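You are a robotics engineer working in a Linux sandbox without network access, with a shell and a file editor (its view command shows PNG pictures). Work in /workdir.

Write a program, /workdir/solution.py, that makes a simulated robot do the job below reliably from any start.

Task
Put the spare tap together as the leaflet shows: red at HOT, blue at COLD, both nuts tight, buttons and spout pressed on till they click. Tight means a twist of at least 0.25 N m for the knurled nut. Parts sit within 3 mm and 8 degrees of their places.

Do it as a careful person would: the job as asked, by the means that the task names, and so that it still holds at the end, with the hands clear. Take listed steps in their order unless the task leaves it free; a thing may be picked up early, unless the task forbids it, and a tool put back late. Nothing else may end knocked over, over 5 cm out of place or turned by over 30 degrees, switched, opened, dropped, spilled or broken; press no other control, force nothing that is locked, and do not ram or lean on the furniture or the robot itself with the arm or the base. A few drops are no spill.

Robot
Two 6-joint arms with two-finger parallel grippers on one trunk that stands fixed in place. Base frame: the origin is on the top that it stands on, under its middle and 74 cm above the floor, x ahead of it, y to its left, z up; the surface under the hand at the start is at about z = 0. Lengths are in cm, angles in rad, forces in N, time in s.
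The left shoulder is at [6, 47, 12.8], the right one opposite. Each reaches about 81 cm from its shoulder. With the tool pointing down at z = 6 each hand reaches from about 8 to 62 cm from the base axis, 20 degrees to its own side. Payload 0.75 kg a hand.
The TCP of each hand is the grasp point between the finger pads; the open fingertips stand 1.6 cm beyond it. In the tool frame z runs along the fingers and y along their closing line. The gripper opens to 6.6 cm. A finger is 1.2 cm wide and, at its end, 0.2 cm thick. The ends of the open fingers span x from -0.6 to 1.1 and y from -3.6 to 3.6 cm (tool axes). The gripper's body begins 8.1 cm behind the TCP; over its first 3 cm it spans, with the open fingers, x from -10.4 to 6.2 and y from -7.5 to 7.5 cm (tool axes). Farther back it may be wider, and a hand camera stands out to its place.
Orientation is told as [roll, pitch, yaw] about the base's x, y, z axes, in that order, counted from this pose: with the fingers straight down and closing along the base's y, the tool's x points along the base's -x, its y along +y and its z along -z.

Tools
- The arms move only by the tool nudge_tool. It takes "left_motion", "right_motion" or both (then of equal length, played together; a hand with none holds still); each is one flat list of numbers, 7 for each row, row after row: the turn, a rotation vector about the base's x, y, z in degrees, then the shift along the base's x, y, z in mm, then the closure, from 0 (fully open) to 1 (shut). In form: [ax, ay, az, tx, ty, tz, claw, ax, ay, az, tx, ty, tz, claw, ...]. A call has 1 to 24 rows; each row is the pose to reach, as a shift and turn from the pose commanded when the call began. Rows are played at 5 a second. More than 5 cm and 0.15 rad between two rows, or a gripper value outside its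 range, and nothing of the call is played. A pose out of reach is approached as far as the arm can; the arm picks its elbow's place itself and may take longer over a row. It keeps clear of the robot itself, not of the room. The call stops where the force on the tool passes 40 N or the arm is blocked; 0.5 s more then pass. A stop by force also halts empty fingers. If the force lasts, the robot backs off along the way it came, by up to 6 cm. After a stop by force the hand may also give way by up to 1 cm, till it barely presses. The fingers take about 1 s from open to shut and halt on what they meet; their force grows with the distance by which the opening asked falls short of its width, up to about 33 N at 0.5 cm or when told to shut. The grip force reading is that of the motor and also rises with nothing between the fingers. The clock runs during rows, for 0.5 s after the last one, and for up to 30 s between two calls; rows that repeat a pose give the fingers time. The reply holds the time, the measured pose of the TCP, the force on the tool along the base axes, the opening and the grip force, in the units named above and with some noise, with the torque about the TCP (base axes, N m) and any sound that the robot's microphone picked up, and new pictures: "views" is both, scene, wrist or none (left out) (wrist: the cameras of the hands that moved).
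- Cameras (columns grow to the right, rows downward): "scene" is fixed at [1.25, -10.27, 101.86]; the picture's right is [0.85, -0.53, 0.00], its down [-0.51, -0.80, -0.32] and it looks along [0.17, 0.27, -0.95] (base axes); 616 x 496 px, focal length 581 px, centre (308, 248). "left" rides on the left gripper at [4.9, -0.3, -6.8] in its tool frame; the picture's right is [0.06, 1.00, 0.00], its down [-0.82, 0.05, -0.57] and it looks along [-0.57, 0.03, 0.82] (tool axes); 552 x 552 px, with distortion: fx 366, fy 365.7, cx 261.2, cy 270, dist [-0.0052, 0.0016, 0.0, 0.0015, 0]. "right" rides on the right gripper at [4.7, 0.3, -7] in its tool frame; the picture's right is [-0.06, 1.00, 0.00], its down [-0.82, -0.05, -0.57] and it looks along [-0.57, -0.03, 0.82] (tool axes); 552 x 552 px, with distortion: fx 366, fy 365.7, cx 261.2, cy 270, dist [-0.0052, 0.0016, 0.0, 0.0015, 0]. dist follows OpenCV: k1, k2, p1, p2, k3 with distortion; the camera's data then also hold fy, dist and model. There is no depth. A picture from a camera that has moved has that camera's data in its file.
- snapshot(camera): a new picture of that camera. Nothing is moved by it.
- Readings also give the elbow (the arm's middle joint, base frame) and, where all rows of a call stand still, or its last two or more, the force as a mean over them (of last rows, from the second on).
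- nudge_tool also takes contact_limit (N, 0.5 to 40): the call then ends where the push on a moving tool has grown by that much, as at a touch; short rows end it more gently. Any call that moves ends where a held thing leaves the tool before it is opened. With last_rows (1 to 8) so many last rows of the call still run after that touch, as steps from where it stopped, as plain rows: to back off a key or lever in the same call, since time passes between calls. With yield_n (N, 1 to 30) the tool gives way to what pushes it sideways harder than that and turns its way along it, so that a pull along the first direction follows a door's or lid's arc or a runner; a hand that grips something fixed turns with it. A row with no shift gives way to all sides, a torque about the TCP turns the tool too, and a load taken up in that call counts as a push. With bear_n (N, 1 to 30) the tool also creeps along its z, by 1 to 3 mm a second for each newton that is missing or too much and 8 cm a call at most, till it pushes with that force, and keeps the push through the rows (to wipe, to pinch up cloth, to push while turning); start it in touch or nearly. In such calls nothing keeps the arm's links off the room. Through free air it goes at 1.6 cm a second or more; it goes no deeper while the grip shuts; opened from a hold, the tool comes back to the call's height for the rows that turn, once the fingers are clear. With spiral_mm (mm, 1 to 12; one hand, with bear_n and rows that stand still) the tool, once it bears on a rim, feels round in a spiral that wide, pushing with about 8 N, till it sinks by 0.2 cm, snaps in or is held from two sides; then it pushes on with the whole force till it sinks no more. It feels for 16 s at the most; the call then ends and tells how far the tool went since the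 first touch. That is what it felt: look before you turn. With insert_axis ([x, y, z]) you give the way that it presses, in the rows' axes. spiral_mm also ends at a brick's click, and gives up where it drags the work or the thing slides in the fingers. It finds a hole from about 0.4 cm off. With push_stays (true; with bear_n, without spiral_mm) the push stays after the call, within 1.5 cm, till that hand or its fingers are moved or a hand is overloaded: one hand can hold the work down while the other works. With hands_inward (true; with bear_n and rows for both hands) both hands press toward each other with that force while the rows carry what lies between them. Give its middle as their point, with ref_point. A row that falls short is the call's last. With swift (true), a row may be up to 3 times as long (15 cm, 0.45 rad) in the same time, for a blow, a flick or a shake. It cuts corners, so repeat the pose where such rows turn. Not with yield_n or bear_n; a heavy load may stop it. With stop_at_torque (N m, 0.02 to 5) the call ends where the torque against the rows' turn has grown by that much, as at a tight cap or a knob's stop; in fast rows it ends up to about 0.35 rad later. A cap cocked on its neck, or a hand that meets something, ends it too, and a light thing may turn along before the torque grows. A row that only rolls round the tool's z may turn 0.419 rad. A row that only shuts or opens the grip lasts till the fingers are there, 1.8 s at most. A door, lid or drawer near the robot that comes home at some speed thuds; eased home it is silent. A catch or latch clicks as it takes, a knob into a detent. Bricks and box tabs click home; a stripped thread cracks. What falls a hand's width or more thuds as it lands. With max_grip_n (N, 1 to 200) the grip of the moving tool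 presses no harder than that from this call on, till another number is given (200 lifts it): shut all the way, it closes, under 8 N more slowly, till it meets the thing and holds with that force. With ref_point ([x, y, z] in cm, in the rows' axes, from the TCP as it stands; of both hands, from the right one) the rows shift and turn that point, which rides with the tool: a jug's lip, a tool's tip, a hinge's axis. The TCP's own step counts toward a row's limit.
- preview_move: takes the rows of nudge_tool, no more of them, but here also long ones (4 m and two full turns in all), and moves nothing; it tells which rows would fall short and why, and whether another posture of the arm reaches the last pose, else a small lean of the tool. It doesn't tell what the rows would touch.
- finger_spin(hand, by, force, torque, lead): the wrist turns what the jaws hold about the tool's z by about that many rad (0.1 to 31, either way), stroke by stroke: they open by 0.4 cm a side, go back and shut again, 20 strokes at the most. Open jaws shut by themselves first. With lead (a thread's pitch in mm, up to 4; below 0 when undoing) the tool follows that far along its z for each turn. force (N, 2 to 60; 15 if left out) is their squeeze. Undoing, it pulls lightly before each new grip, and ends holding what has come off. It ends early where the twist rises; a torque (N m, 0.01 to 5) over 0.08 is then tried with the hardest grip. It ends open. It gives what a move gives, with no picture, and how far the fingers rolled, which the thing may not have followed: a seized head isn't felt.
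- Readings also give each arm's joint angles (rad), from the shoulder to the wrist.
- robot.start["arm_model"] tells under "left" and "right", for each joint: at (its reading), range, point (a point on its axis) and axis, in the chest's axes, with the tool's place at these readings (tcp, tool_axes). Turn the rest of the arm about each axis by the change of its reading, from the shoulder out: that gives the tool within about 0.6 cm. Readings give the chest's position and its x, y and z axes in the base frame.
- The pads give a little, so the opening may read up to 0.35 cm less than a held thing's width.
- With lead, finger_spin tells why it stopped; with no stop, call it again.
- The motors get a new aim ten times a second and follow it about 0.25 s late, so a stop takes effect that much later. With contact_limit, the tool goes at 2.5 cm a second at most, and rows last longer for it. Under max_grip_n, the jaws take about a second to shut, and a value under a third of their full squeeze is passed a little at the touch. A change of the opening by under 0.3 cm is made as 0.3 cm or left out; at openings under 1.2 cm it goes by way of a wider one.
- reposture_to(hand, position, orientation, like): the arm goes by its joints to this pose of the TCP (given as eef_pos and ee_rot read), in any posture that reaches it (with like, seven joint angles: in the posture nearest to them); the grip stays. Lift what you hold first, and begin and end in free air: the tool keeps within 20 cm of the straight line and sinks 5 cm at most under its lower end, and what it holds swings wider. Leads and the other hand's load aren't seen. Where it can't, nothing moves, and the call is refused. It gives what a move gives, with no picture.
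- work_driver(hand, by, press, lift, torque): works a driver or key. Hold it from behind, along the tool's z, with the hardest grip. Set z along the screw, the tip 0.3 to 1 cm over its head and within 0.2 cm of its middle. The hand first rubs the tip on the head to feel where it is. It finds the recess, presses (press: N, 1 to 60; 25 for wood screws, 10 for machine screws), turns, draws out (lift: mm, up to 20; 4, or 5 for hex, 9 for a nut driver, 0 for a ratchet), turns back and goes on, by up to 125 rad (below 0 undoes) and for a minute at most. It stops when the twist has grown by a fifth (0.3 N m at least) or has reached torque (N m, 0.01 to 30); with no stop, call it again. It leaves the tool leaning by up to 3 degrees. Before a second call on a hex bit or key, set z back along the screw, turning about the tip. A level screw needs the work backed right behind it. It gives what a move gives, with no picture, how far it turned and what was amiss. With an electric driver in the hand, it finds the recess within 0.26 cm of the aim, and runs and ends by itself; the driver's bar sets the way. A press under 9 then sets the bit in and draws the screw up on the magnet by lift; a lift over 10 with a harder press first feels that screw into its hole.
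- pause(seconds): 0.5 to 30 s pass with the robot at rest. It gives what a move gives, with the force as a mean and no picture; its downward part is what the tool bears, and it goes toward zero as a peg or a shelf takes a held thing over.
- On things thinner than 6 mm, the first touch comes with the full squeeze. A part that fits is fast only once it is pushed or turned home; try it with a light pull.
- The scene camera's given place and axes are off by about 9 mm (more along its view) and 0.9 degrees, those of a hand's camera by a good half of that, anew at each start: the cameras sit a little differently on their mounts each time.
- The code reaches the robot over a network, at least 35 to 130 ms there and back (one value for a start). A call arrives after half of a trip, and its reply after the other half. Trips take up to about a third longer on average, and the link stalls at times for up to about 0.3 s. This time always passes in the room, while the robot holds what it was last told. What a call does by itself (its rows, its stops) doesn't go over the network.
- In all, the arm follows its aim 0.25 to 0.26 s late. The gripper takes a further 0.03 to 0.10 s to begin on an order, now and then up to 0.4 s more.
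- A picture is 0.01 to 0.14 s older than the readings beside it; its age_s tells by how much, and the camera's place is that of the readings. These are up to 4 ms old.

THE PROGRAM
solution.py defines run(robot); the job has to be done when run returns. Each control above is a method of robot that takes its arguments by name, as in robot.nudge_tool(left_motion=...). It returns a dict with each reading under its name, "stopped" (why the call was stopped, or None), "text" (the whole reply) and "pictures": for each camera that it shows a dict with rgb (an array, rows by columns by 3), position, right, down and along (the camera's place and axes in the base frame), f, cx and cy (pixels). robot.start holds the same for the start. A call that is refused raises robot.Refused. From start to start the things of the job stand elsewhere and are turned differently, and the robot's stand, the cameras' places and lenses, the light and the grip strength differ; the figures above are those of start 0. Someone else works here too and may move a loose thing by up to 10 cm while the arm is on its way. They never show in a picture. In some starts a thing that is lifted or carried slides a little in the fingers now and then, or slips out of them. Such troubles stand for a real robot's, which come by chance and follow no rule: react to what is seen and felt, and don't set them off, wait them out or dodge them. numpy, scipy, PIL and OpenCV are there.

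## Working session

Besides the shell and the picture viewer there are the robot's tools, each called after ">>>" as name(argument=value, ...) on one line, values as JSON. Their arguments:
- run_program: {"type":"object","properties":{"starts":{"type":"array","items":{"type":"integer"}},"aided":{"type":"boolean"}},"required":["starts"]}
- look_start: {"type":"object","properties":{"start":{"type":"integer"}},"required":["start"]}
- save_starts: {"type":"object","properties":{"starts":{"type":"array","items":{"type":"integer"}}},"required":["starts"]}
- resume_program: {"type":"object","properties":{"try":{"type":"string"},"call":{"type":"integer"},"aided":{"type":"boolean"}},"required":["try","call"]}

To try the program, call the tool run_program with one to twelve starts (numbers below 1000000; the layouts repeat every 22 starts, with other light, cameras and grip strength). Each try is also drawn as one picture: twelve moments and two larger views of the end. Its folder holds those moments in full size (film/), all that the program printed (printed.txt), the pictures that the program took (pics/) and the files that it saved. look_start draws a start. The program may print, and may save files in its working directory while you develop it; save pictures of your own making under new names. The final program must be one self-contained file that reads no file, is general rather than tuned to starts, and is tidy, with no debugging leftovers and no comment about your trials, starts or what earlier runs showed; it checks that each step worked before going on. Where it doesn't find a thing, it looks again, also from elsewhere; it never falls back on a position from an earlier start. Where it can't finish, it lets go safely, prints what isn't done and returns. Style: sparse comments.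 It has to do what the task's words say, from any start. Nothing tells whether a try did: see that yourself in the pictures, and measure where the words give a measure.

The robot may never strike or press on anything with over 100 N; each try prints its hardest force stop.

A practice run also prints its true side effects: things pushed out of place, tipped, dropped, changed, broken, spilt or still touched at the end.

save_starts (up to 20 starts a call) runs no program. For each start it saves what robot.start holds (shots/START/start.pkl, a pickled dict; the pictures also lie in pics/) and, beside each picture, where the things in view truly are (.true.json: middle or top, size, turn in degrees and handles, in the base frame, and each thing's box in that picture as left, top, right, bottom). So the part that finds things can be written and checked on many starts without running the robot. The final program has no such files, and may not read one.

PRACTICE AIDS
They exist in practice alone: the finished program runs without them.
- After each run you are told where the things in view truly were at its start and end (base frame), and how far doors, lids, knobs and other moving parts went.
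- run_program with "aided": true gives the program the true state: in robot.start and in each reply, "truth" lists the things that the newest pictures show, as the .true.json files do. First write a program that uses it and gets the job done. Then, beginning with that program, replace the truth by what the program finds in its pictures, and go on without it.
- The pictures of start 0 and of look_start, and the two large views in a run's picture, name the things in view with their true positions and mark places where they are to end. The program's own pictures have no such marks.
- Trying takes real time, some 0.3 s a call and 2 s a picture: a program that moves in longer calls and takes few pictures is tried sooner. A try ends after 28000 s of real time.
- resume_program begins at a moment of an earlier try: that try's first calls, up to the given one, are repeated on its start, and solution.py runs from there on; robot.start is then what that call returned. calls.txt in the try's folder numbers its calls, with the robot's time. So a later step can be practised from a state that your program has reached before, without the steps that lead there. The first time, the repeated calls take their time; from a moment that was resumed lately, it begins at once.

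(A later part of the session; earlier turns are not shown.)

```bash
cd /workdir; cat dev/src/f_world.py dev/src/g_motion.py
```

```text
# ------------------------------------------------------------------- world

ON_TOP = ([0.4, 0.4, 0.02], [0.3, 0.3, 8])
TABLE_TOP = Model().box((-4, -58, 0), (70, 60, 0.1), TABLE).done()
ROBOT = Model()
ROBOT.loft([circle(5.5, 0, 12), circle(5.5, 12, 12), circle(4.5, 70, 12)], DARK)
for _y in (-47, 47):
    ROBOT.loft([circle(10.8, 0, 12), circle(10.8, 1.6, 12)], DARK, (6, _y, 0))
    ROBOT.loft([circle(7.5, 0, 12), circle(7.5, 17, 12)], DARK, (6, _y, 0))
ROBOT.done()
SIDES = [turn(EX, 90), turn(EX, -90)]
TIPPED = turn(EY, -35.4)  # the spout does not stand upright; it tips on to its mouth


class Thing:
    """A thing that has been seen. Its pose counts from its parent: the table (None), the deck or an arm."""

    def __init__(self, kalman, kind, T, cov):
        self.kalman, self.kind, self.model = kalman, kind, kind.model
        self.local, self.parent, self.fixed = T, None, False
        self.nearest, self.seen_in = np.inf, None
        self.credit = self.quality = self.visible = self.bare = 0.0
        kalman.add(self, cov)

    def pose(self):
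        return self.local if self.parent is None else self.parent.pose() @ self.local

    def jacobian(self):
        J = self.kalman.rows(self, np.eye(6))
        return J if self.parent is None else J + adjoint(inv(self.local)) @ self.parent.jacobian()

    def amend(self, step):
        self.local = self.local @ twist(step)

    def attach(self, parent, T, cov):
        self.parent, self.local = parent, T if parent is None else inv(parent.pose()) @ T
        self.kalman.loosen(self.slot, cov, 0.0)

    def middle(self):
        return apply(self.pose(), self.model.centre)

    def play(self):
        """How it may have moved unseen."""
        if self.kind is DECK or self.fixed:
            return spread(0.001, 0.01)
        if self.parent is None and self.kind is not SPOUT:
            return spread(*ON_TOP, self.pose())
        return spread(0.25, 4)


def rests(kind):
    """The ways in which a kind of thing may be found on the table."""
    if kind is SPOUT:
        upright = kind.resting(np.eye(4))
        return [kind.resting(R) for R in (*SIDES, turn(EY, -16), TIPPED)] + [shifted(upright, 1.4 * EZ)]
    return [kind.resting(np.eye(4))]


def credit(found, visible, away):
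    """How far a fit can be trusted to tell what a thing is."""
    return found.quality * min(visible / 0.9, 1) * min(25 / away, 1) ** 0.5


class World:
    """What the hand cameras have seen so far."""

    def __init__(self, kalman):
        self.kalman, self.things, self.doubts = kalman, [], []
        self.cells = np.array([(x, y, 1.0) for x in np.arange(-1, 67, 3) for y in np.arange(-54, 57, 3)])
        self.cells = self.cells[ROBOT.clearance(self.cells) > 0]
        self.unseen = np.ones(len(self.cells), bool)

    def find(self, kind):
        return [t for t in self.things if t.kind is kind]

    def add(self, kind, T, cov):
        self.things.append(Thing(self.kalman, kind, T, cov))
        return self.things[-1]

    def remove(self, thing):
        note("remove", thing.kind.name, thing.middle())  #D
        self.things.remove(thing)
        self.kalman.remove(thing)

    def bodies(self, arm, but=()):
        base = inv(arm.camera())
        return [(t.model, base @ t.pose()) for t in self.things if t not in but]

    def expect(self, thing, arm):
        """Pose of a thing in a hand's camera, its derivative by the filter's state, and its covariance."""
        O = thing.pose()
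        J = thing.jacobian() - adjoint(inv(O) @ arm.pose()) @ arm.jacobian()
        return inv(arm.camera()) @ O, J, J @ self.kalman.P @ J.T + spread(0.002, 0.01)

    def absorb(self, thing, arm, found):
        T, J, cov = self.expect(thing, arm)
        ray = inv(T)[:3, 3] - thing.model.centre
        size = min(thing.model.radius, 3 if thing.kind is LEAFLET else 15)
        floor = spread(0.01 + 0.0006 * norm(ray) + 0.1 * (thing.kind is LEAFLET), 1.3 / size)
        floor[:3, :3] += np.outer(ray, ray) * (0.002 + 0.015 / size) ** 2
        blur = np.linalg.inv(np.eye(6) + found.info @ floor)
        info, moved = blur @ found.info, untwist(inv(T) @ found.T)
        surprise = moved @ np.linalg.solve(np.eye(6) + info @ cov, info @ moved)
        if surprise > 30 and thing.kind is DECK:
            self.kalman.loosen(arm.slot[17:], arm.DRIFT * min(surprise / 10, 25))
        elif surprise > 30 and thing.fixed:
            return
        elif surprise > 30:
            self.kalman.loosen(thing.slot, thing.play())
        self.kalman.correct(J, info, info @ moved + blur @ found.pull)
        note("  saw", thing.kind.name, "q %.2f n %.0f chi %.0f" % (found.quality, found.amount, surprise), "d %.0f" % norm(ray), moved * [10, 10, 10, 57, 57, 57], level=1 if surprise > 30 else 2)  #D

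    def track(self, view, arm, thing):
        """Look for a known thing where it should be. False if the picture speaks against it."""
        T, _, cov = self.expect(thing, arm)
        away, others = norm(apply(T, thing.model.centre)), self.bodies(arm, [thing])
        visible, bare = view.agreement(thing.model, T, others)
        thing.visible, thing.bare, thing.quality = visible, bare, 0.0
        if visible < 0.12 or away > 55 + 2 * thing.model.radius:
            return True
        cov = 2 * cov + 0.25 * thing.play()
        doubt = view.f * np.sqrt(np.trace(cov[:3, :3]) + np.trace(cov[3:, 3:]) * thing.model.radius ** 2 / 4) / away
        found = fit(view, thing.model, T, cov, others, [r for r in (25, 12) if r < 4 * doubt] + [5, 3],
                    lifted=thing.parent is not None)
        thing.quality = found.quality
        if found.quality > 0.45 and found.amount > 6 and (visible > 0.4 or thing.parent or not thing.kind.loose):
            self.absorb(thing, arm, found)
            thing.seen_in, thing.credit = view, max(thing.credit, credit(found, visible, away))
            return True
        note("  no fit", thing.kind.name, "vis %.2f bare %.2f q %.2f n %.0f d %.0f" % (visible, bare, found.quality, found.amount, away), level=1 if visible > 0.5 else 2)  #D
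        if thing.parent is None and thing.kind in ON_TABLE and visible > 0.5 and bare > 0.6 and doubt < 15:
            self.doubts.append(thing.middle())
            self.remove(thing)
        return visible < 0.5

    def slid(self, view, arm, evidence, kind, poses, slide):
        """The best of these poses after sliding each over the table to where the picture has it."""
        C = arm.camera()
        (gain, offset), T = max(((evidence.match(kind.model, inv(C) @ T, kind.colour, slide), T) for T in poses),
                                key=lambda m: m[0][0])
        at = apply(T, kind.model.centre * [1, 1, kind is not LEAFLET])
        ray = C[:3, :3] @ view.rays(view.project(apply(inv(C), at)) + offset)
        return gain, shifted(T, C[:3, 3] + ray * (at[2] - C[2, 3]) / min(ray[2], -0.1) - at)

    def refined(self, view, arm, evidence, kind, T, step):
        for step, slide in ((step / 2, 0.04), (step / 4, 0.02)):
            here = pose(apply(T, kind.model.centre))
            poses = [here @ turn(EZ, a) @ inv(here) @ T for a in ((-step, 0, step) if kind.symmetry else (0,))]
            gain, T = self.slid(view, arm, evidence, kind, poses, slide * view.f)
        return gain, T

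    def unexplained(self, view, arm, but=()):
        free = (view.blocked < 0.01) & (view.mask(TABLE_TOP, inv(arm.camera())) > 0)
        for model, T in self.bodies(arm, but):
            free &= view.mask(model, T, 2 + int(0.15 * view.f / max(norm(apply(T, model.centre)), 10))) == 0
        return free

    def discover_fixture(self, view, arm, kind, xs, ys):
        evidence = Evidence(view, self.unexplained(view, arm), 4)
        poses = [standing(x, y, yaw) for x in xs for y in ys for yaw in range(-30, 31, 10)]
        T = self.refined(view, arm, evidence, kind, self.slid(view, arm, evidence, kind, poses, 50)[1], 10)[1]
        thing = self.add(kind, T, spread([3, 3, 0.02], [0.03, 0.03, 5]))
        T, _, cov = self.expect(thing, arm)
        found = fit(view, kind.model, T, cov, self.bodies(arm, [thing]), (25, 18, 12, 5, 3))
        vague = np.sqrt(np.linalg.inv(found.info + np.linalg.inv(spread([3, 3, 0.02], [0.1, 0.1, 5]))).diagonal()[:2].max())
        note("fixture", kind.name, thing.local[:2, 3], heading(thing.local), "q %.2f n %.0f vague %.2f" % (found.quality, found.amount, vague))  #D
        if found.quality > (0.6 if kind is DECK else 0.3) and found.amount > 25 and vague < 0.2:
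            self.absorb(thing, arm, found)
        else:
            self.remove(thing)

    def identify(self, view, arm, free, blob, unsure):
        """The kind and pose that best account for a patch of the picture, and how far that can be trusted."""
        C, (rows, columns), others = arm.camera(), np.nonzero(blob), self.bodies(arm, unsure)
        ray = C[:3, :3] @ view.rays(np.array([columns.mean(), rows.mean()]))
        away = (C[2, 3] - 1.5) / max(-ray[2], 0.1)
        scale, spot = view.f / away, C[:3, 3] + ray * away
        area = {m: view.looks[m][blob].sum() / scale ** 2 for m in (BRASS, RED, BLUE, WOOD)}
        if away > 55 or sum(area.values()) < 0.8:
            return None
        evidence = Evidence(view, free & (cv2.dilate(blob.astype(np.uint8), np.ones((9, 9)), iterations=3) > 0),
                            max(int(scale / 5 + 0.5), 1))
        slide, options = 0.5 * max(np.ptp(rows), np.ptp(columns)) + scale, []
        for kind in ON_TABLE:
            least = {BRASS: 22 if kind is SPOUT else 4, WOOD: 15}.get(kind.colour, 0.25)
            if area[kind.colour] > least:
                step = 15 if kind.symmetry != 180 or kind.colour == WOOD else 30
                for rest in rests(kind):
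                    level = apply(rest, kind.model.centre)[2]
                    at = (spot + ray * (level - 1.5) / ray[2]) * [1, 1, 0]
                    poses = [pose(at) @ turn(EZ, yaw) @ rest for yaw in range(0, kind.symmetry or 1, step)]
                    options.append((*self.slid(view, arm, evidence, kind, poses, slide), kind, step))
        options.sort(key=lambda o: -o[0])
        guesses = [(kind, self.refined(view, arm, evidence, kind, T, step)[1], 1.0)
                   for gain, T, kind, step in options[:4] if gain > 0.55 * options[0][0]]
        guesses += [(t.kind, t.pose(), 1.1) for t in unsure if blob[view.mask(t.model, inv(C) @ t.pose()) > 0].any()]
        most, best = 0, None
        for kind, T, favour in guesses:
            cov = spread([0.5, 0.5, 0.6], 8) if kind is SPOUT else spread([0.5, 0.5, 0.15], [0.7, 0.7, 10], T)
            found = fit(view, kind.model, inv(C) @ T, cov, others, (12, 8, 5, 3) if scale > 14 else (8, 5, 3))
            merit = evidence.match(kind.model, found.T, kind.colour, 0)[0] * (0.3 + found.quality) * favour
            visible, bare = view.agreement(kind.model, found.T, others)
            note("    try", kind.name, "merit %.1f q %.2f vis %.2f bare %.2f tilt %.0f" % (merit / scale ** 2, found.quality, visible, bare, tilt(T)), level=2)  #D
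            if found.quality > 0.45 and visible > 0.6 and bare < 0.25 and merit > most:
                most, best = merit, (kind, T, found, credit(found, visible, away))
        if best is None and sum(area.values()) > 1.5 and TABLE_TOP.clearance(spot[None] * [1, 1, 0])[0] < 0.5:
            self.doubts.append(spot)
        return best

    def admit(self, view, arm, kind, T, found, trust):
        """Enter what a picture shows, in place of what was thought to be there unless that was seen better."""
        O = arm.camera() @ found.T
        middle, body = apply(O, kind.model.centre), apply(O, kind.model.probes)
        rivals = [t for t in self.things if t.parent is None and t.kind in ON_TABLE
                  and (t.model.clearance(apply(inv(t.pose()), body), 0.1) < 0).mean() > (0.02 if t.kind is kind else 0.2)]
        same = [t for t in rivals if t.kind is kind and t.seen_in is view and norm(t.middle() - middle) < 0.5
                and min(angle(V, O) for V in kind.variants(t.pose(), 10)) < 17]
        if not same and any(t.credit > trust and (t.kind is not kind or t.seen_in is view) for t in rivals):
            return None
        for rival in rivals:
            if rival not in same[:1]:
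                self.remove(rival)
        if not same:
            same = [self.add(kind, T, spread(1.0, 10) if kind is SPOUT else spread([1, 1, 0.02], [0.3, 0.3, 15], T))]
            self.absorb(same[0], arm, found)
            note("new", kind.name, same[0].middle(), "yaw %.0f tilt %.0f q %.2f trust %.2f" % (heading(same[0].pose()), tilt(same[0].pose()), found.quality, trust))  #D
        thing = same[0]
        thing.seen_in, thing.nearest, thing.credit = view, norm(apply(found.T, kind.model.centre)), max(thing.credit, trust)
        return thing

    def discover(self, view, arm, unsure):
        """Account for whatever else lies on the table in this picture."""
        free = self.unexplained(view, arm, unsure)
        stuff = sum(view.looks[m] for m in (BRASS, RED, BLUE, WOOD)) > 0.5
        todo = cv2.morphologyEx((stuff & free).astype(np.uint8), cv2.MORPH_OPEN, np.ones((3, 3)))
        for _ in range(14):
            joined = cv2.morphologyEx(todo, cv2.MORPH_CLOSE, np.ones((5, 5)))
            count, labels, stats, _ = cv2.connectedComponentsWithStats(joined)
            if count < 2 or stats[1:, 4].max() < 45:
                break
            blob = labels == 1 + stats[1:, 4].argmax()
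            best = self.identify(view, arm, free, blob, unsure)
            thing = best and self.admit(view, arm, *best)
            if thing is None:
                todo[blob] = 0
                continue
            unsure = [t for t in unsure if t is not thing and t in self.things]
            covered = view.mask(thing.model, best[2].T, 3) > 0
            todo[covered if todo[covered & blob].sum() > 20 else covered | blob] = 0
            free &= ~covered

    def in_sight(self, view, C):
        """Which cells of the table a camera there would show well."""
        P = apply(inv(C), self.cells)
        clear = (P[:, 2] > 5) & (norm(P, axis=1) < 50) & view.inside(view.project(P))
        for d in (EX, -EX, EY, -EY):
            uv = view.project(P + 2.5 * d)
            clear &= view.inside(uv) & (view.sample(view.blocked, uv) < 0.01)
        large = [(t.model, inv(C) @ t.pose()) for t in self.things if t.kind in (DECK, LEAFLET, SPOUT)]
        clear[clear] = cast(large, unit(P[clear]))[0] > norm(P[clear], axis=1)
        return clear

    def look(self, arm, discover=True):
        view, eye = arm.picture(), arm.camera()[:3, 3]
        note(arm.hand, "LOOK", arm.pose()[:3, 3], level=2)  #D
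        unsure = []
        for thing in sorted(self.things, key=lambda t: (t.kind is not DECK, norm(t.middle() - eye))):
            agrees = self.track(view, arm, thing)
            if thing in self.things and thing.parent is None and thing.kind in ON_TABLE:
                closer = thing.visible > 0.85 and norm(thing.middle() - eye) < 0.75 * thing.nearest
                if not agrees or closer and thing.kind.loose:
                    unsure.append(thing)
        if discover:
            self.discover(view, arm, unsure)
            self.unseen &= ~self.in_sight(view, arm.camera())
        show(self, view, arm)  #D
        return view

    def obstacles(self, but=()):
        things = [t for t in self.things if t not in but and not isinstance(t.parent, Arm)]
        return [(t.model, inv(t.pose()), t.middle()) for t in things] + [(ROBOT, np.eye(4), ROBOT.centre)]


def clearance(points, obstacles, limit=3.0):
    lo, hi, least = points.min(0), points.max(0), limit
    for model, into, middle in obstacles:
        if norm(np.clip(middle, lo, hi) - middle) < model.radius + least:
            least = min(least, model.clearance(apply(into, points), max(least, 0.1)).min())
    return least


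# ------------------------------------------------------------------ motion

def gaze(point, away, yaw, pitch):
    """Tool pose from which the hand's camera sees a point clear of the fingers."""
    R = rot(EZ * rad(yaw)) @ rot(-EY * rad(pitch)) @ DOWN
    return pose(point - R @ (np.array([4.8, 0, -6.9]) + away * np.array([-0.25, 0, 0.97])), R)


def backed(T, by):
    return T @ pose((0, 0, -by))


class Mover:
    """Moves the arms among the things, one at a time, and looks around."""

    def __init__(self, robot):
        kalman = Filter()
        self.robot, self.world = robot, World(kalman)
        self.arms = [Arm(robot, hand, kalman) for hand in ("left", "right")]
        self.parked = set()
        self.random = np.random.default_rng(0)
        self.deck = self.last_view = None
        self.hot_on_left = 0.0

    def cloud(self, arm):
        points = hand_points(arm.gap)
        return points if arm.held is None else np.vstack([points, apply(arm.held.local, arm.held.model.skin)])

    def room(self, arm, q, cloud, obstacles):
        T, joints, _ = arm.chain.frames(q)
        forearm = np.linspace(joints[2], joints[3], 6)[3:] - 4 * EZ
        points = np.vstack([apply(arm.pose(q), cloud), forearm])
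        return min(points[:, 2].min(), clearance(points, obstacles), arm.own_room(T))

    def stations(self, arm, ends):
        """Joint angles that a route may pass through: above its ends, and anywhere high over the table."""
        chain, poses = arm.chain, []
        for T in ends:
            inward = unit((chain.shoulder - T[:3, 3]) * [1, 1, 0])
            poses += [shifted(T, rise * EZ + back * inward) for rise in (3, 6, 10, 15, 22) for back in (0, 8)]
        for _ in range(30):
            T = blend(*ends, self.random.uniform())
            poses.append(shifted(T, self.random.uniform((-10, -15, 0), (25, 15, 25))))
        return [arm.home] + [arm.solve(T) for T in poses if arm.slack(T) > 0]

    def route(self, arm, goal):
        """Joint waypoints of the shortest way found to a goal that keeps clear of everything."""
        cloud, obstacles = self.cloud(arm), self.world.obstacles()
        ends = [(arm.pose(q), self.room(arm, q, cloud, obstacles)) for q in (arm.q, goal)]
        nodes = np.array([arm.q, goal, *self.stations(arm, [T for T, _ in ends])])

        def clear(a, b, leeway):
            for q in self.random.permutation(arm.steps(a, b, 1.8)):
                wanted = min([2.2] + [room - 0.25 + 0.3 * distance(arm.pose(q), T) for T, room in ends])
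                if self.room(arm, q, cloud, obstacles) < wanted - leeway:
                    return False
            return True

        for leeway in (0, 0.9):
            length, checked = norm((nodes[:, None] - nodes) * [45, 45, 30, 10, 12, 8], axis=2) + 4, set()
            for _ in range(400):
                total, onward = dijkstra(length, indices=1, return_predecessors=True)
                if total[0] == np.inf:
                    break
                path = [0]
                while path[-1] != 1:
                    path.append(onward[path[-1]])
                for a, b in set(zip(path, path[1:])) - checked:
                    if not clear(nodes[a], nodes[b], leeway):
                        length[a, b] = length[b, a] = 0
                        break
                    checked.add((a, b))
                else:
                    note(arm.hand, "route", path, "leeway", leeway, _, ends[1][0][:3, 3], level=1 if leeway else 2)  #D
                    return list(nodes[path[1:]])
        raise Trouble("no clear way was found")

    def go(self, arm, goal):
        if not arm.synced and self.room(arm, arm.q, self.cloud(arm), self.world.obstacles()) > 2.0:
            arm.sync()
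        arm.follow(self.route(arm, goal), 3.0 if arm.held else 4.2)
        if not arm.synced and self.room(arm, arm.q, self.cloud(arm), self.world.obstacles()) > 2.0:
            arm.sync()

    def park(self, arm):
        if arm not in self.parked:
            self.go(arm, arm.home)
            self.parked.add(arm)

    def travel(self, arm, T):
        self.park(self.other(arm))
        self.parked.discard(arm)
        self.go(arm, arm.solve(T))

    def other(self, arm):
        return self.arms[arm is self.arms[0]]

    def look(self, arm, discover=True):
        self.last_view = self.world.look(arm, discover)
        return self.last_view

    def can_stand(self, arm, T, obstacles):
        return arm.slack(T) > 0.03 and self.room(arm, arm.solve(T), OPEN_HAND, obstacles) > 2.5

    def look_at(self, point, away=24, arm=None, yaw=None, pitch=0, discover=True):
        """Take a picture of a place, from as near to the wished side as can be reached."""
        point, obstacles, options = np.asarray(point, float), self.world.obstacles(), []
        for a in [arm] if arm else self.arms:
            reach = (point - a.chain.shoulder)[:2]
            wished = np.degrees(np.arctan2(reach[1], reach[0])) if yaw is None else yaw
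            for dy, dp, dd in itertools.product(range(-150, 181, 30), (0, 12, -12, 24, 36), (0, 7)):
                cost = norm(reach) + 10 * (a in self.parked) + 0.15 * abs(dy) + 0.6 * abs(dp) + dd
                options.append((cost, a, (point, away + dd, wished + dy, pitch + dp)))
        for _, a, where in sorted(options, key=lambda o: o[0]):
            T = gaze(*where)
            eye = apply(T, (4.8, 0, -6.9))
            sight = np.linspace(eye, point + 3 * unit(eye - point), 20)
            if self.can_stand(a, T, obstacles) and clearance(sight, [o for o in obstacles if o[0].radius > 12]) > 0.8:
                if a.held is None and a.claw > 0:
                    a.set_gap(FULL_GAP)
                self.travel(a, T)
                return self.look(a, discover)
        return None

    def read_labels(self, arm, view):
        """Gather evidence on which end of the deck bears the red HOT label and which the blue COLD one."""
        T = inv(arm.camera()) @ self.deck.pose()
        for side in (1, -1) if inv(T)[0, 3] < -8 else ():
            uv = view.project(apply(T, block((-4.5, -1.5, 2.7), (-4.5, 1.5, 3.6), 0.3) + side * SEAT_SPACING * EY))
            clear = view.inside(uv) & (view.sample(view.blocked, uv) < 0.01)
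            self.hot_on_left += side * np.mean(clear * view.sample(view.looks[RED] - view.looks[BLUE], uv))

    def find_deck(self):
        """Find the deck and the leaflet, and let each arm learn its errors from a few sights of the deck."""
        world = self.world
        for arm in self.arms:
            side = arm.chain.side
            for x, y, yaw in [(35, 3, 0), (38, 8, -25), (32, -5, -50), (42, 0, -10), (27, 5, -20)]:
                if self.deck is None:
                    view = self.look_at((x, y * side, 4), 40, arm, yaw * side, 10, False)
                    if view:
                        world.discover_fixture(view, arm, DECK, range(26, 48, 6), range(-12, 13, 6))
                        self.deck = next(iter(world.find(DECK)), None)
            if self.deck is None:
                continue
            for y, yaw, pitch in [(0, -10, 25), (12, -20, 25), (-8, -35, 30), (18, 0, 25)]:
                if not world.find(LEAFLET):
                    x = self.deck.pose()[0, 3]
                    view = self.look_at((x + 12, y * side, 0), 46, arm, yaw * side, pitch, False)
                    if view:
                        world.discover_fixture(view, arm, LEAFLET, x + np.arange(18, 34, 5), range(-24, 29, 7))
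            for y, away, yaw, pitch in [(2, 34, 0, 10), (5, 27, -90, 0), (7, 25, 40, -5), (0, 25, -45, 20)]:
                view = self.look_at(apply(self.deck.pose(), (0, y * side, DECK_TOP)), away, arm, yaw * side, pitch, False)
                if view:
                    self.read_labels(arm, view)
        note("labels %.2f" % self.hot_on_left)  #D
        if self.deck is None:
            raise Trouble("the deck was not found")

    def sweep_poses(self):
        poses, obstacles = [], self.world.obstacles()
        for arm in self.arms:
            for x, y, yaw, pitch in itertools.product(range(4, 64, 11), (-4, 10, 25, 40), (0, -90, 90, 180), (-10, 12)):
                T = gaze(np.array([x, y * arm.chain.side, 0.0]) + self.random.uniform(-3, 3, 3), 36, yaw, pitch)
                if self.can_stand(arm, T, obstacles):
                    poses.append((arm, T, self.world.in_sight(self.last_view, T @ arm.mount)))
        return poses

    def search(self, found, pictures=30):
        """Look over the table until found() holds: first where something is unclear, then where nothing was seen."""
        world, poses, visited = self.world, None, []
        for _ in range(pictures):
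            if found():
                return True
            doubts = [p for p in world.doubts if sum(norm((p - v)[:2]) < 4 for v in visited) < 1 + (not world.unseen.any())]
            known = [t.middle() for t in world.things if t.kind in ON_TABLE and t.nearest < 30]
            world.doubts = doubts = [p for p in doubts if all(norm((p - k)[:2]) > 2.5 for k in known)]
            try:
                if doubts and (len(visited) < 2 or world.unseen.mean() < 0.3):
                    visited.append(doubts[-1])
                    self.look_at(doubts[-1] * [1, 1, 0], 30, yaw=self.random.uniform(-180, 180) if len(visited) > 4 else None)
                    continue
                poses = poses or self.sweep_poses()
                arm, T, sight = max(poses, key=lambda p: (p[2] & world.unseen).sum() * (0.6 if p[0] in self.parked else 1))
                if not (sight & world.unseen).any():
                    world.unseen[:], poses = True, None
                    continue
                world.unseen &= ~sight
                self.travel(arm, T)
                self.look(arm)
            except Trouble as trouble:
                note("search trouble", trouble)  #D
        return found()
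```

```bash
cd /workdir; cat dev/src/h_plan.py dev/src/b_models.py
```

```text
# ---------------------------------------------------------------- planning

# Height of each part's foot when it is home, and when it first meets what is already on the deck.
LEVEL = {RED_CARTRIDGE: 4.5, BLUE_CARTRIDGE: 4.5, NUT: 5.5, COVER: 4.0, HANDLE: 7.73,
         RED_BUTTON: 10.0, BLUE_BUTTON: 10.0, FLANGE: 4.0, SPOUT: 5.3}
ENTRY = {RED_CARTRIDGE: 6.25, BLUE_CARTRIDGE: 6.25, NUT: 10.75, COVER: 10.75, HANDLE: 10.75,
         RED_BUTTON: 10.75, BLUE_BUTTON: 10.75, FLANGE: 7.7, SPOUT: 7.7}
SEATED = {RED_BUTTON: 0.5, BLUE_BUTTON: 0.5, SPOUT: 1.2}  # how high a push fit may stand before it is pressed


class Grip:
    """A pose of the tool in a part's frame. The fingers close along the part's y, turned by the yaw."""

    def __init__(self, point, width, yaw, lean, cost, spare=1.5):
        self.T = pose(point) @ turn(EZ, yaw) @ pose(R=DOWN) @ turn(EY, lean) @ pose(-PINCH)
        self.width, self.lean, self.cost = width, lean, cost
        self.opening = min(width + spare, FULL_GAP)


LEANS = (0, -8, 8, -16, 16, -26, 26)
WEAK = 10  # the cost of a grip that only serves to move a part over the table


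def spout_grips():
    """From above across its sides; from a side under the neck; and, too weak to fit it with, from a side by the cap."""
    grips = [Grip((-0.8, 0, 7.0), 4.04, yaw, lean, 0.04 * abs(lean)) for yaw in (0, 180) for lean in (*LEANS, -38, 38, -50, 50)]
    heights = {-90: 4.6, -77: 4.5, -64: 4.3, -55: 4.0, -45: 3.7, 38: 3.8, 45: 4.1, 60: 4.5, 75: 4.6, 90: 4.6}
    for side, lean in itertools.product((1, -1), heights):
        near = side * np.sign(lean) * min(2.2 * np.cos(rad(lean)), 1.1)
        grips.append(Grip((0, near, heights[lean]), 4.04, 90 * side, lean, 1.5 * (4.6 - heights[lean])))
        if abs(lean) <= 60:
            grips.append(Grip((0, near, 9.4), 4.38, 90 * side, lean, WEAK, 0.8))
    return [grip for grip in grips if SPOUT.model.clearance(apply(grip.T, PALM)).min() > 1.0]


def grips_of(kind):
    if kind is SPOUT:
        return spout_grips()
    height, width = {NUT: (0.8, 3.9), COVER: (1.9, 5.2), HANDLE: (1.3, 4.4), FLANGE: (0.72, 5.4),
                     RED_BUTTON: (0.78, 2.0), BLUE_BUTTON: (0.78, 2.0)}.get(kind, (4.0, 0.76))
    return [Grip((0, 0, height), width, yaw, lean, (lean / 14) ** 2 + (lean != 0))
            for yaw in range(0, 360, 90 if kind.symmetry else 30) for lean in LEANS]


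GRIPS = {kind: grips_of(kind) for kind in LEVEL}


class Planner:
    """Chooses the arm and the grip for a part, and stops on the table where no one grip serves at both ends."""

    def __init__(self, mover, thing, shunned=()):
        self.arms, self.thing, self.kind = mover.arms, thing, thing.kind
        self.obstacles, self.shunned = mover.world.obstacles([thing]), shunned
        self.known, self.clouds = {}, {}

    def strain(self, arm, T, grip, rise=0.0, leeway=0.0):
        """What it costs to have the tool at T and to get there; infinite where it cannot be done."""
        key = (arm, grip.opening, rise, *np.round(T[:3].ravel(), 2) + 0.0)
            self.known[key] = self._strain(arm, T, grip, rise, leeway)

    def _strain(self, arm, T, grip, rise, leeway):
        if T[2, 2] > -0.2:
            return np.inf
        slack = arm.slack(T)
        if slack >= -0.35 * leeway:
            way = [T, shifted(T, EZ * rise)] if rise else [T, arm.eased(backed(T, 2)), arm.eased(backed(T, 4.5))]
            slack = min(slack, arm.slack(way[-1]))
        if slack < -0.35 * leeway:
            return np.inf
        if grip.opening not in self.clouds:
            self.clouds[grip.opening] = hand_points(grip.opening)[:-len(PALM)]
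        room = np.inf
        for W in way:
            fingers, palm = apply(W, self.clouds[grip.opening]), apply(W, PALM)
            room = min(room, clearance(fingers, self.obstacles), clearance(palm, self.obstacles) - 0.7, palm[:, 2].min() - 0.7)
            if room < 0.12 - 3 * leeway or fingers[:, 2].min() < 0.1 - 3 * leeway:
                return np.inf
        shunned = sum(a is arm and distance(T, S) < 1.5 and angle(T, S) < 12 for a, S in self.shunned)
        return 3 * np.exp(-slack / 0.12) + 5 * np.exp(-room / 0.3) + 0.1 * abs(arm.solve(T)[5]) + 6 * shunned

    def put(self, goal, arm, grip):
        """The cost of putting the part in its place with this grip, and its pose there."""
        if grip.cost >= WEAK:
            return np.inf, goal
        rise = ENTRY[self.kind] - LEVEL[self.kind] + 1.2
        return min(((self.strain(arm, G @ grip.T, grip, rise), G) for G in self.kind.variants(goal)), key=lambda o: o[0])

    def spots(self, count=7):
        """Free places on the table, those in reach of both arms first."""
        size = self.kind.model.radius if self.kind is SPOUT else self.kind.size
        grid = np.array([(x, y, 0.8) for x in np.arange(9, 48, 1.5) for y in np.arange(-36, 37, 1.5)])
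        room = np.min([model.clearance(apply(into, grid), 14) for model, into, _ in self.obstacles], 0) - size
        reach = np.max([norm((grid - arm.chain.shoulder)[:, :2], axis=1) for arm in self.arms], 0)
        merit = np.where(room > 1.5, np.minimum(room, 4.5) - 0.4 * np.maximum(reach - 51, 0), -np.inf)
        chosen = []
        while len(chosen) < count and merit.max() > -np.inf:
            chosen.append(grid[merit.argmax()] * [1, 1, 0])
            merit[norm(grid - chosen[-1], axis=1) < size + 2] = -np.inf
        return chosen

    def stops(self, spot):
        """The poses in which the part may be left at a spot."""
        ways, step = ([*SIDES, TIPPED], 20) if self.kind is SPOUT else ([np.eye(4)], 15)
        return [pose(spot) @ turn(EZ, yaw) @ rest for rest in map(self.kind.resting, ways) for yaw in range(0, 360, step)]

    def plan(self, goal, aside=False):
        """The next move as (arm, grip, the part's pose at its end, whether that is the goal), or None."""
        holds = list(itertools.product(self.arms, GRIPS[self.kind]))

        def strains(O):
            return np.array([self.strain(arm, O @ grip.T, grip) for arm, grip in holds])

        price = np.array([grip.cost for _, grip in holds])
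        picks = price + strains(self.thing.pose())
        puts, ends = map(np.array, zip(*(self.put(goal, arm, grip) for arm, grip in holds)))
        k = (picks + puts).argmin()
        least, best = (np.inf, None) if aside else (picks[k] + puts[k], (*holds[k], ends[k], True))
        stops, table, anyhow = [], np.zeros((0, len(holds))), 12 if aside else np.inf
        for rank, spot in enumerate(self.spots()):
            if picks.min() + 5 + 0.3 * rank + min((price + puts).min(), anyhow) >= least:
                break
            stops += self.stops(spot)
            table = np.vstack([table, [strains(S) + 0.15 * rank for S in stops[len(table):]]])
            left = puts
            for _ in range(3):  # so many stops in a row are looked ahead
                via = table + 5 + np.minimum((table + price + left).min(1, keepdims=True), anyhow)
                left = np.minimum(puts, via.min(0))
            row, k = np.unravel_index((picks + via).argmin(), via.shape)
            if picks[k] + via[row, k] < least:
                least, best = picks[k] + via[row, k], (*holds[k], stops[row], False)
        note("plan", self.kind.name, self.thing.middle(), np.isfinite(picks).sum(), np.isfinite(puts).sum(), "cost %.1f" % least, best and (best[0].hand, best[1].lean, best[2][:3, 3], round(tilt(best[2])), best[3]))  #D
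        return best if least < np.inf else None

    def as_held(self, arm):
        grip = copy.copy(arm.grip)
        grip.T = inv(self.thing.local)
        return grip

    def carry(self, arm, goal):
        """Where to take a part that is already held, as (its pose there, whether that is the goal)."""
        grip = self.as_held(arm)
        cost, end = (np.inf, None) if goal is None else self.put(goal, arm, grip)
        if cost < np.inf:
            return end, True
        stops = [(rank, S) for rank, spot in enumerate(self.spots()) for S in self.stops(spot)]
        for lean in (0, 15, -15, 30, -30, 45, -45, 70, -70):  # a part that has swung far is left to drop flat
            options = [(rank, pose(S[:3, 3] * [1, 1, 0]) @ self.kind.resting(pose(R=S[:3, :3]) @ turn(grip.T[:3, 1], lean)) if lean else S)
                       for rank, S in stops]
            cost, end = min(((rank + self.strain(arm, S @ grip.T, grip), S) for rank, S in options),
                            key=lambda o: o[0], default=(np.inf, None))
            if cost < np.inf:
                return end, False
        raise Trouble("there is no place to put the " + self.kind.name)


DECK_TOP, SEAT_SPACING = 4.0, 10.0
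SPOUT_WEIGHT, SPOUT_BALANCE = 4.5, (-1.6, 0, 6.0)
FULL_GAP = 6.6
PINCH = np.array([0.35, 0.0, 1.25])  # where the fingertips meet a part, in the tool frame


def deck_model():
    m = Model(0.35).loft([rect(4.5, 14.5, 2.3, 0.15), rect(4.5, 14.5, 3.9, 0.15), rect(4.4, 14.4, DECK_TOP, 0.1)], WHITE)
    for side in (-1, 0, 1):
        at = (0, side * SEAT_SPACING, DECK_TOP)
        m.loft([rect(2.2, 2.2, 0, 0.24), rect(2.2, 2.2, 0.42, 0.24), rect(2.12, 2.12, 0.5, 0.16)], BRASS, at)
        if side:
            m.loft([circle(1.55, 0.5), circle(1.55, 2.13), circle(1.44, 2.24)], BRASS, at)
            m.box((-4.5, 13.5 * side - 1, 0), (4.5, 13.5 * side + 1, 2.3), WOOD, fitted=False)
            m.box((-1.1, 15.6 * side - 1.1, 0), (1.1, 15.6 * side + 1.1, 0.3), WHITE, fitted=False)
        else:
            m.loft([rect(0.87, 0.87, 0.5), rect(0.87, 0.87, 3.48), rect(0.67, 0.67, 3.68)], BRASS, at)
    return m


def leaflet_model():
    side = [(-9.6, 0.1), (-9.3, 0.1), (4.8, 26.3), (4.5, 26.3)]
    m = Model(0.8).loft([[(y, -x, z) for y, z in side] for x in (-21.1, 21.1)], WHITE)
    return m.box((-9.3, -21.1, 0), (9.6, 21.1, 0.3), WHITE, fitted=False)


def spout_stand_model():
    m = Model(0.3).box((-4, -6.25, 0), (4, 6.25, 1.4), WOOD)
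    for y in (-2.75, 2.75):  # the peg is at one of these two places
        m.box((-0.8, y - 0.8, 1.4), (0.8, y + 0.8, 3.3), WOOD, fitted=False)
    return m


def cartridge_model(colour):
    m = Model(0.15).loft([circle(1.04, 0), circle(1.04, 1.7)], colour, creases=(1,))
    m.box((-1.44, -0.24, 1.1), (1.44, 0.24, 1.72), BRASS)
    m.loft([circle(0.65, 1.7, 16), circle(0.65, 3.07, 16)], BRASS)
    m.box((-0.38, -0.38, 3.07), (0.38, 0.38, 5.3), BRASS)
    return m.loft([circle(0.31, 5.3, 12), circle(0.31, 6.08, 12), circle(0.21, 6.25, 12)], BRASS, creases=(2,))


def slab_model(half, height, bevel, inset, foot=0.0):
    rings = [rect(half, half, foot, 0.25), rect(half, half, height - bevel, 0.25), rect(half - inset, half - inset, height, 0.22)]
    return Model(0.15).loft(rings, BRASS, creases=(1, 2))


def disc_model(colour, *profile):
    return Model(0.15).loft([circle(radius, z) for radius, z in profile], colour, creases=(len(profile) - 1,))


def spout_model():
    m = Model(0.25).loft([rect(2.02, 2.02, 0, 0.2), rect(2.02, 2.02, 8.4, 0.2)], BRASS, creases=(0,))
    cap = [(2.04, 8.25, 0.2), (2.19, 8.4, 0.25), (2.19, 9.53, 0.25), (1.87, 9.97, 0.1)]
    m.loft([rect(half, half, z, r) for half, z, r in cap], BRASS, creases=(2, 3))
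    outer = [(-1.9, 8.26), (-3.7, 9.61), (-5.6, 10.41), (-7.6, 10.63), (-9.5, 10.21), (-11.0, 9.26), (-12.15, 7.91)]
    inner = [(-1.9, 5.6), (-3.8, 7.76), (-5.6, 8.8), (-7.4, 9.17), (-9.0, 8.9), (-10.3, 8.14), (-11.11, 7.21)]
    w = 1.48
    m.loft([[(a, w, b), (a, -w, b), (c, -w, d), (c, w, d)] for (a, b), (c, d) in zip(outer, inner)], BRASS, convex=False)
    return m.loft([circle(0.65, 6.6, 8), circle(0.65, 7.7, 8)], DARK, (-10.7, 0, 0), fitted=False)


def finger_model(gap, root=-5.6):
    m = Model(0.15)
    for side in (1, -1):
        rings = []
        for z in (root, 1.6):
            t = (1.6 - z) / 4.1
            x0, x1, y0, y1 = -0.13 - 1.485 * t, 0.87 + 0.81 * t, gap / 2 + 0.415 * t, gap / 2 + 0.16 + 1.82 * t
            rings.append([(x1, side * y1, z), (x0, side * y1, z), (x0, side * y0, z), (x1, side * y0, z)])
        m.loft(rings, DARK)
    m.done()
    m.n1[m.points[:, 2] < -2.2] = 0  # only the tapered ends are fitted
    return m


def block(lo, hi, cell=1.6):
    """Points that fill a box."""
    axes = [np.linspace(a, b, 2 + int((b - a) / cell)) for a, b in zip(lo, hi)]
    return np.stack(np.meshgrid(*axes), -1).reshape(-1, 3)


PALM = np.vstack([block((-3, -7.5, -11.1), (3, 7.5, -8.1), 2.2), block((-11.2, -2.4, -13.5), (-6, 2.4, -8.1), 2.8),
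                  block((3, -1, -8.5), (6.2, 1, -6.0), 2.6), block((-3.5, -3.5, -22), (3.5, 3.5, -14), 4.1)])


def hand_points(gap):
    tips = block((0, 0, -1), (1, 1, 1), 0.6)
    points = []
    for z in (1.6, 1.0, 0.2, -1.0, -2.5, -4.0, -6.0):
        t = (1.6 - max(z, -4.0)) / 4.1
        x = -0.13 - 1.485 * t + tips[:, 0] * (1 + 2.3 * t + (z < -3))
        y = np.sign(tips[:, 2] + 0.01) * (gap / 2 + 0.415 * t + np.round(tips[:, 1]) * (0.16 + 1.4 * t))
        points.append(np.unique(np.c_[x, y, np.full(len(x), z)], axis=0))
    return np.vstack(points + [PALM])


OPEN_HAND = hand_points(FULL_GAP)


class Kind:
    """A sort of thing: its shape, how many there are, and the turn about z that leaves it looking the same."""

    def __init__(self, name, model, colour, count=1, symmetry=0, loose=True):
        self.name, self.model, self.colour = name, model.done(), colour
        self.count, self.symmetry, self.loose = count, symmetry, loose
        self.size = norm(model.corners[:, :2], axis=1).max()

    def resting(self, R):
        """The pose with that orientation in which it stands on the table, its middle over the origin."""
        middle = R[:3, :3] @ self.model.centre
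        return shifted(R, -np.r_[middle[:2], apply(R, self.model.corners)[:, 2].min()])

    def variants(self, T, step=30):
        """The poses in which it looks the same."""
        return [T @ turn(EZ, yaw) for yaw in range(0, 360, self.symmetry or step)]


DECK = Kind("deck", deck_model(), WHITE, symmetry=180, loose=False)
LEAFLET = Kind("leaflet", leaflet_model(), WHITE, symmetry=360, loose=False)
SPOUT_STAND = Kind("spout stand", spout_stand_model(), WOOD, symmetry=180, loose=False)
CARTRIDGE_STAND = Kind("cartridge stand", Model(0.3).box((-5, -2.2, 0), (5, 2.2, 1.4), WOOD), WOOD, symmetry=180, loose=False)
RED_CARTRIDGE = Kind("red cartridge", cartridge_model(RED), RED, symmetry=180)
BLUE_CARTRIDGE = Kind("blue cartridge", cartridge_model(BLUE), BLUE, symmetry=180)
NUT = Kind("nut", disc_model(BRASS, (1.86, 0), (1.94, 0.1), (1.94, 1.39), (1.87, 1.6)).hole(circle(0.8, 1.6)), BRASS, 2)
COVER = Kind("cover", slab_model(2.6, 3.3, 0.4, 0.3).hole(circle(0.755, 3.3)), BRASS, 2, 90)
HANDLE = Kind("handle", slab_model(2.2, 2.1, 0.2, 0.2, 0.68).hole(rect(0.445, 0.445, 2.1))
              .loft([circle(1.2, 0, 12), circle(1.2, 0.68, 12)], BRASS, fitted=False), BRASS, 2, 90)
RED_BUTTON = Kind("red button", disc_model(RED, (0.99, 0), (0.99, 0.91), (0.87, 1.17)), RED)
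BLUE_BUTTON = Kind("blue button", disc_model(BLUE, (0.99, 0), (0.99, 0.91), (0.87, 1.17)), BLUE)
FLANGE = Kind("flange", slab_model(2.7, 1.3, 0.31, 0.3).hole(rect(0.968, 0.968, 1.3)), BRASS, 1, 90)
SPOUT = Kind("spout", spout_model(), BRASS, symmetry=360)
CARTRIDGES, BUTTONS = (RED_CARTRIDGE, BLUE_CARTRIDGE), (RED_BUTTON, BLUE_BUTTON)
ON_TABLE = (*CARTRIDGES, NUT, COVER, HANDLE, *BUTTONS, FLANGE, SPOUT, SPOUT_STAND, CARTRIDGE_STAND)
```

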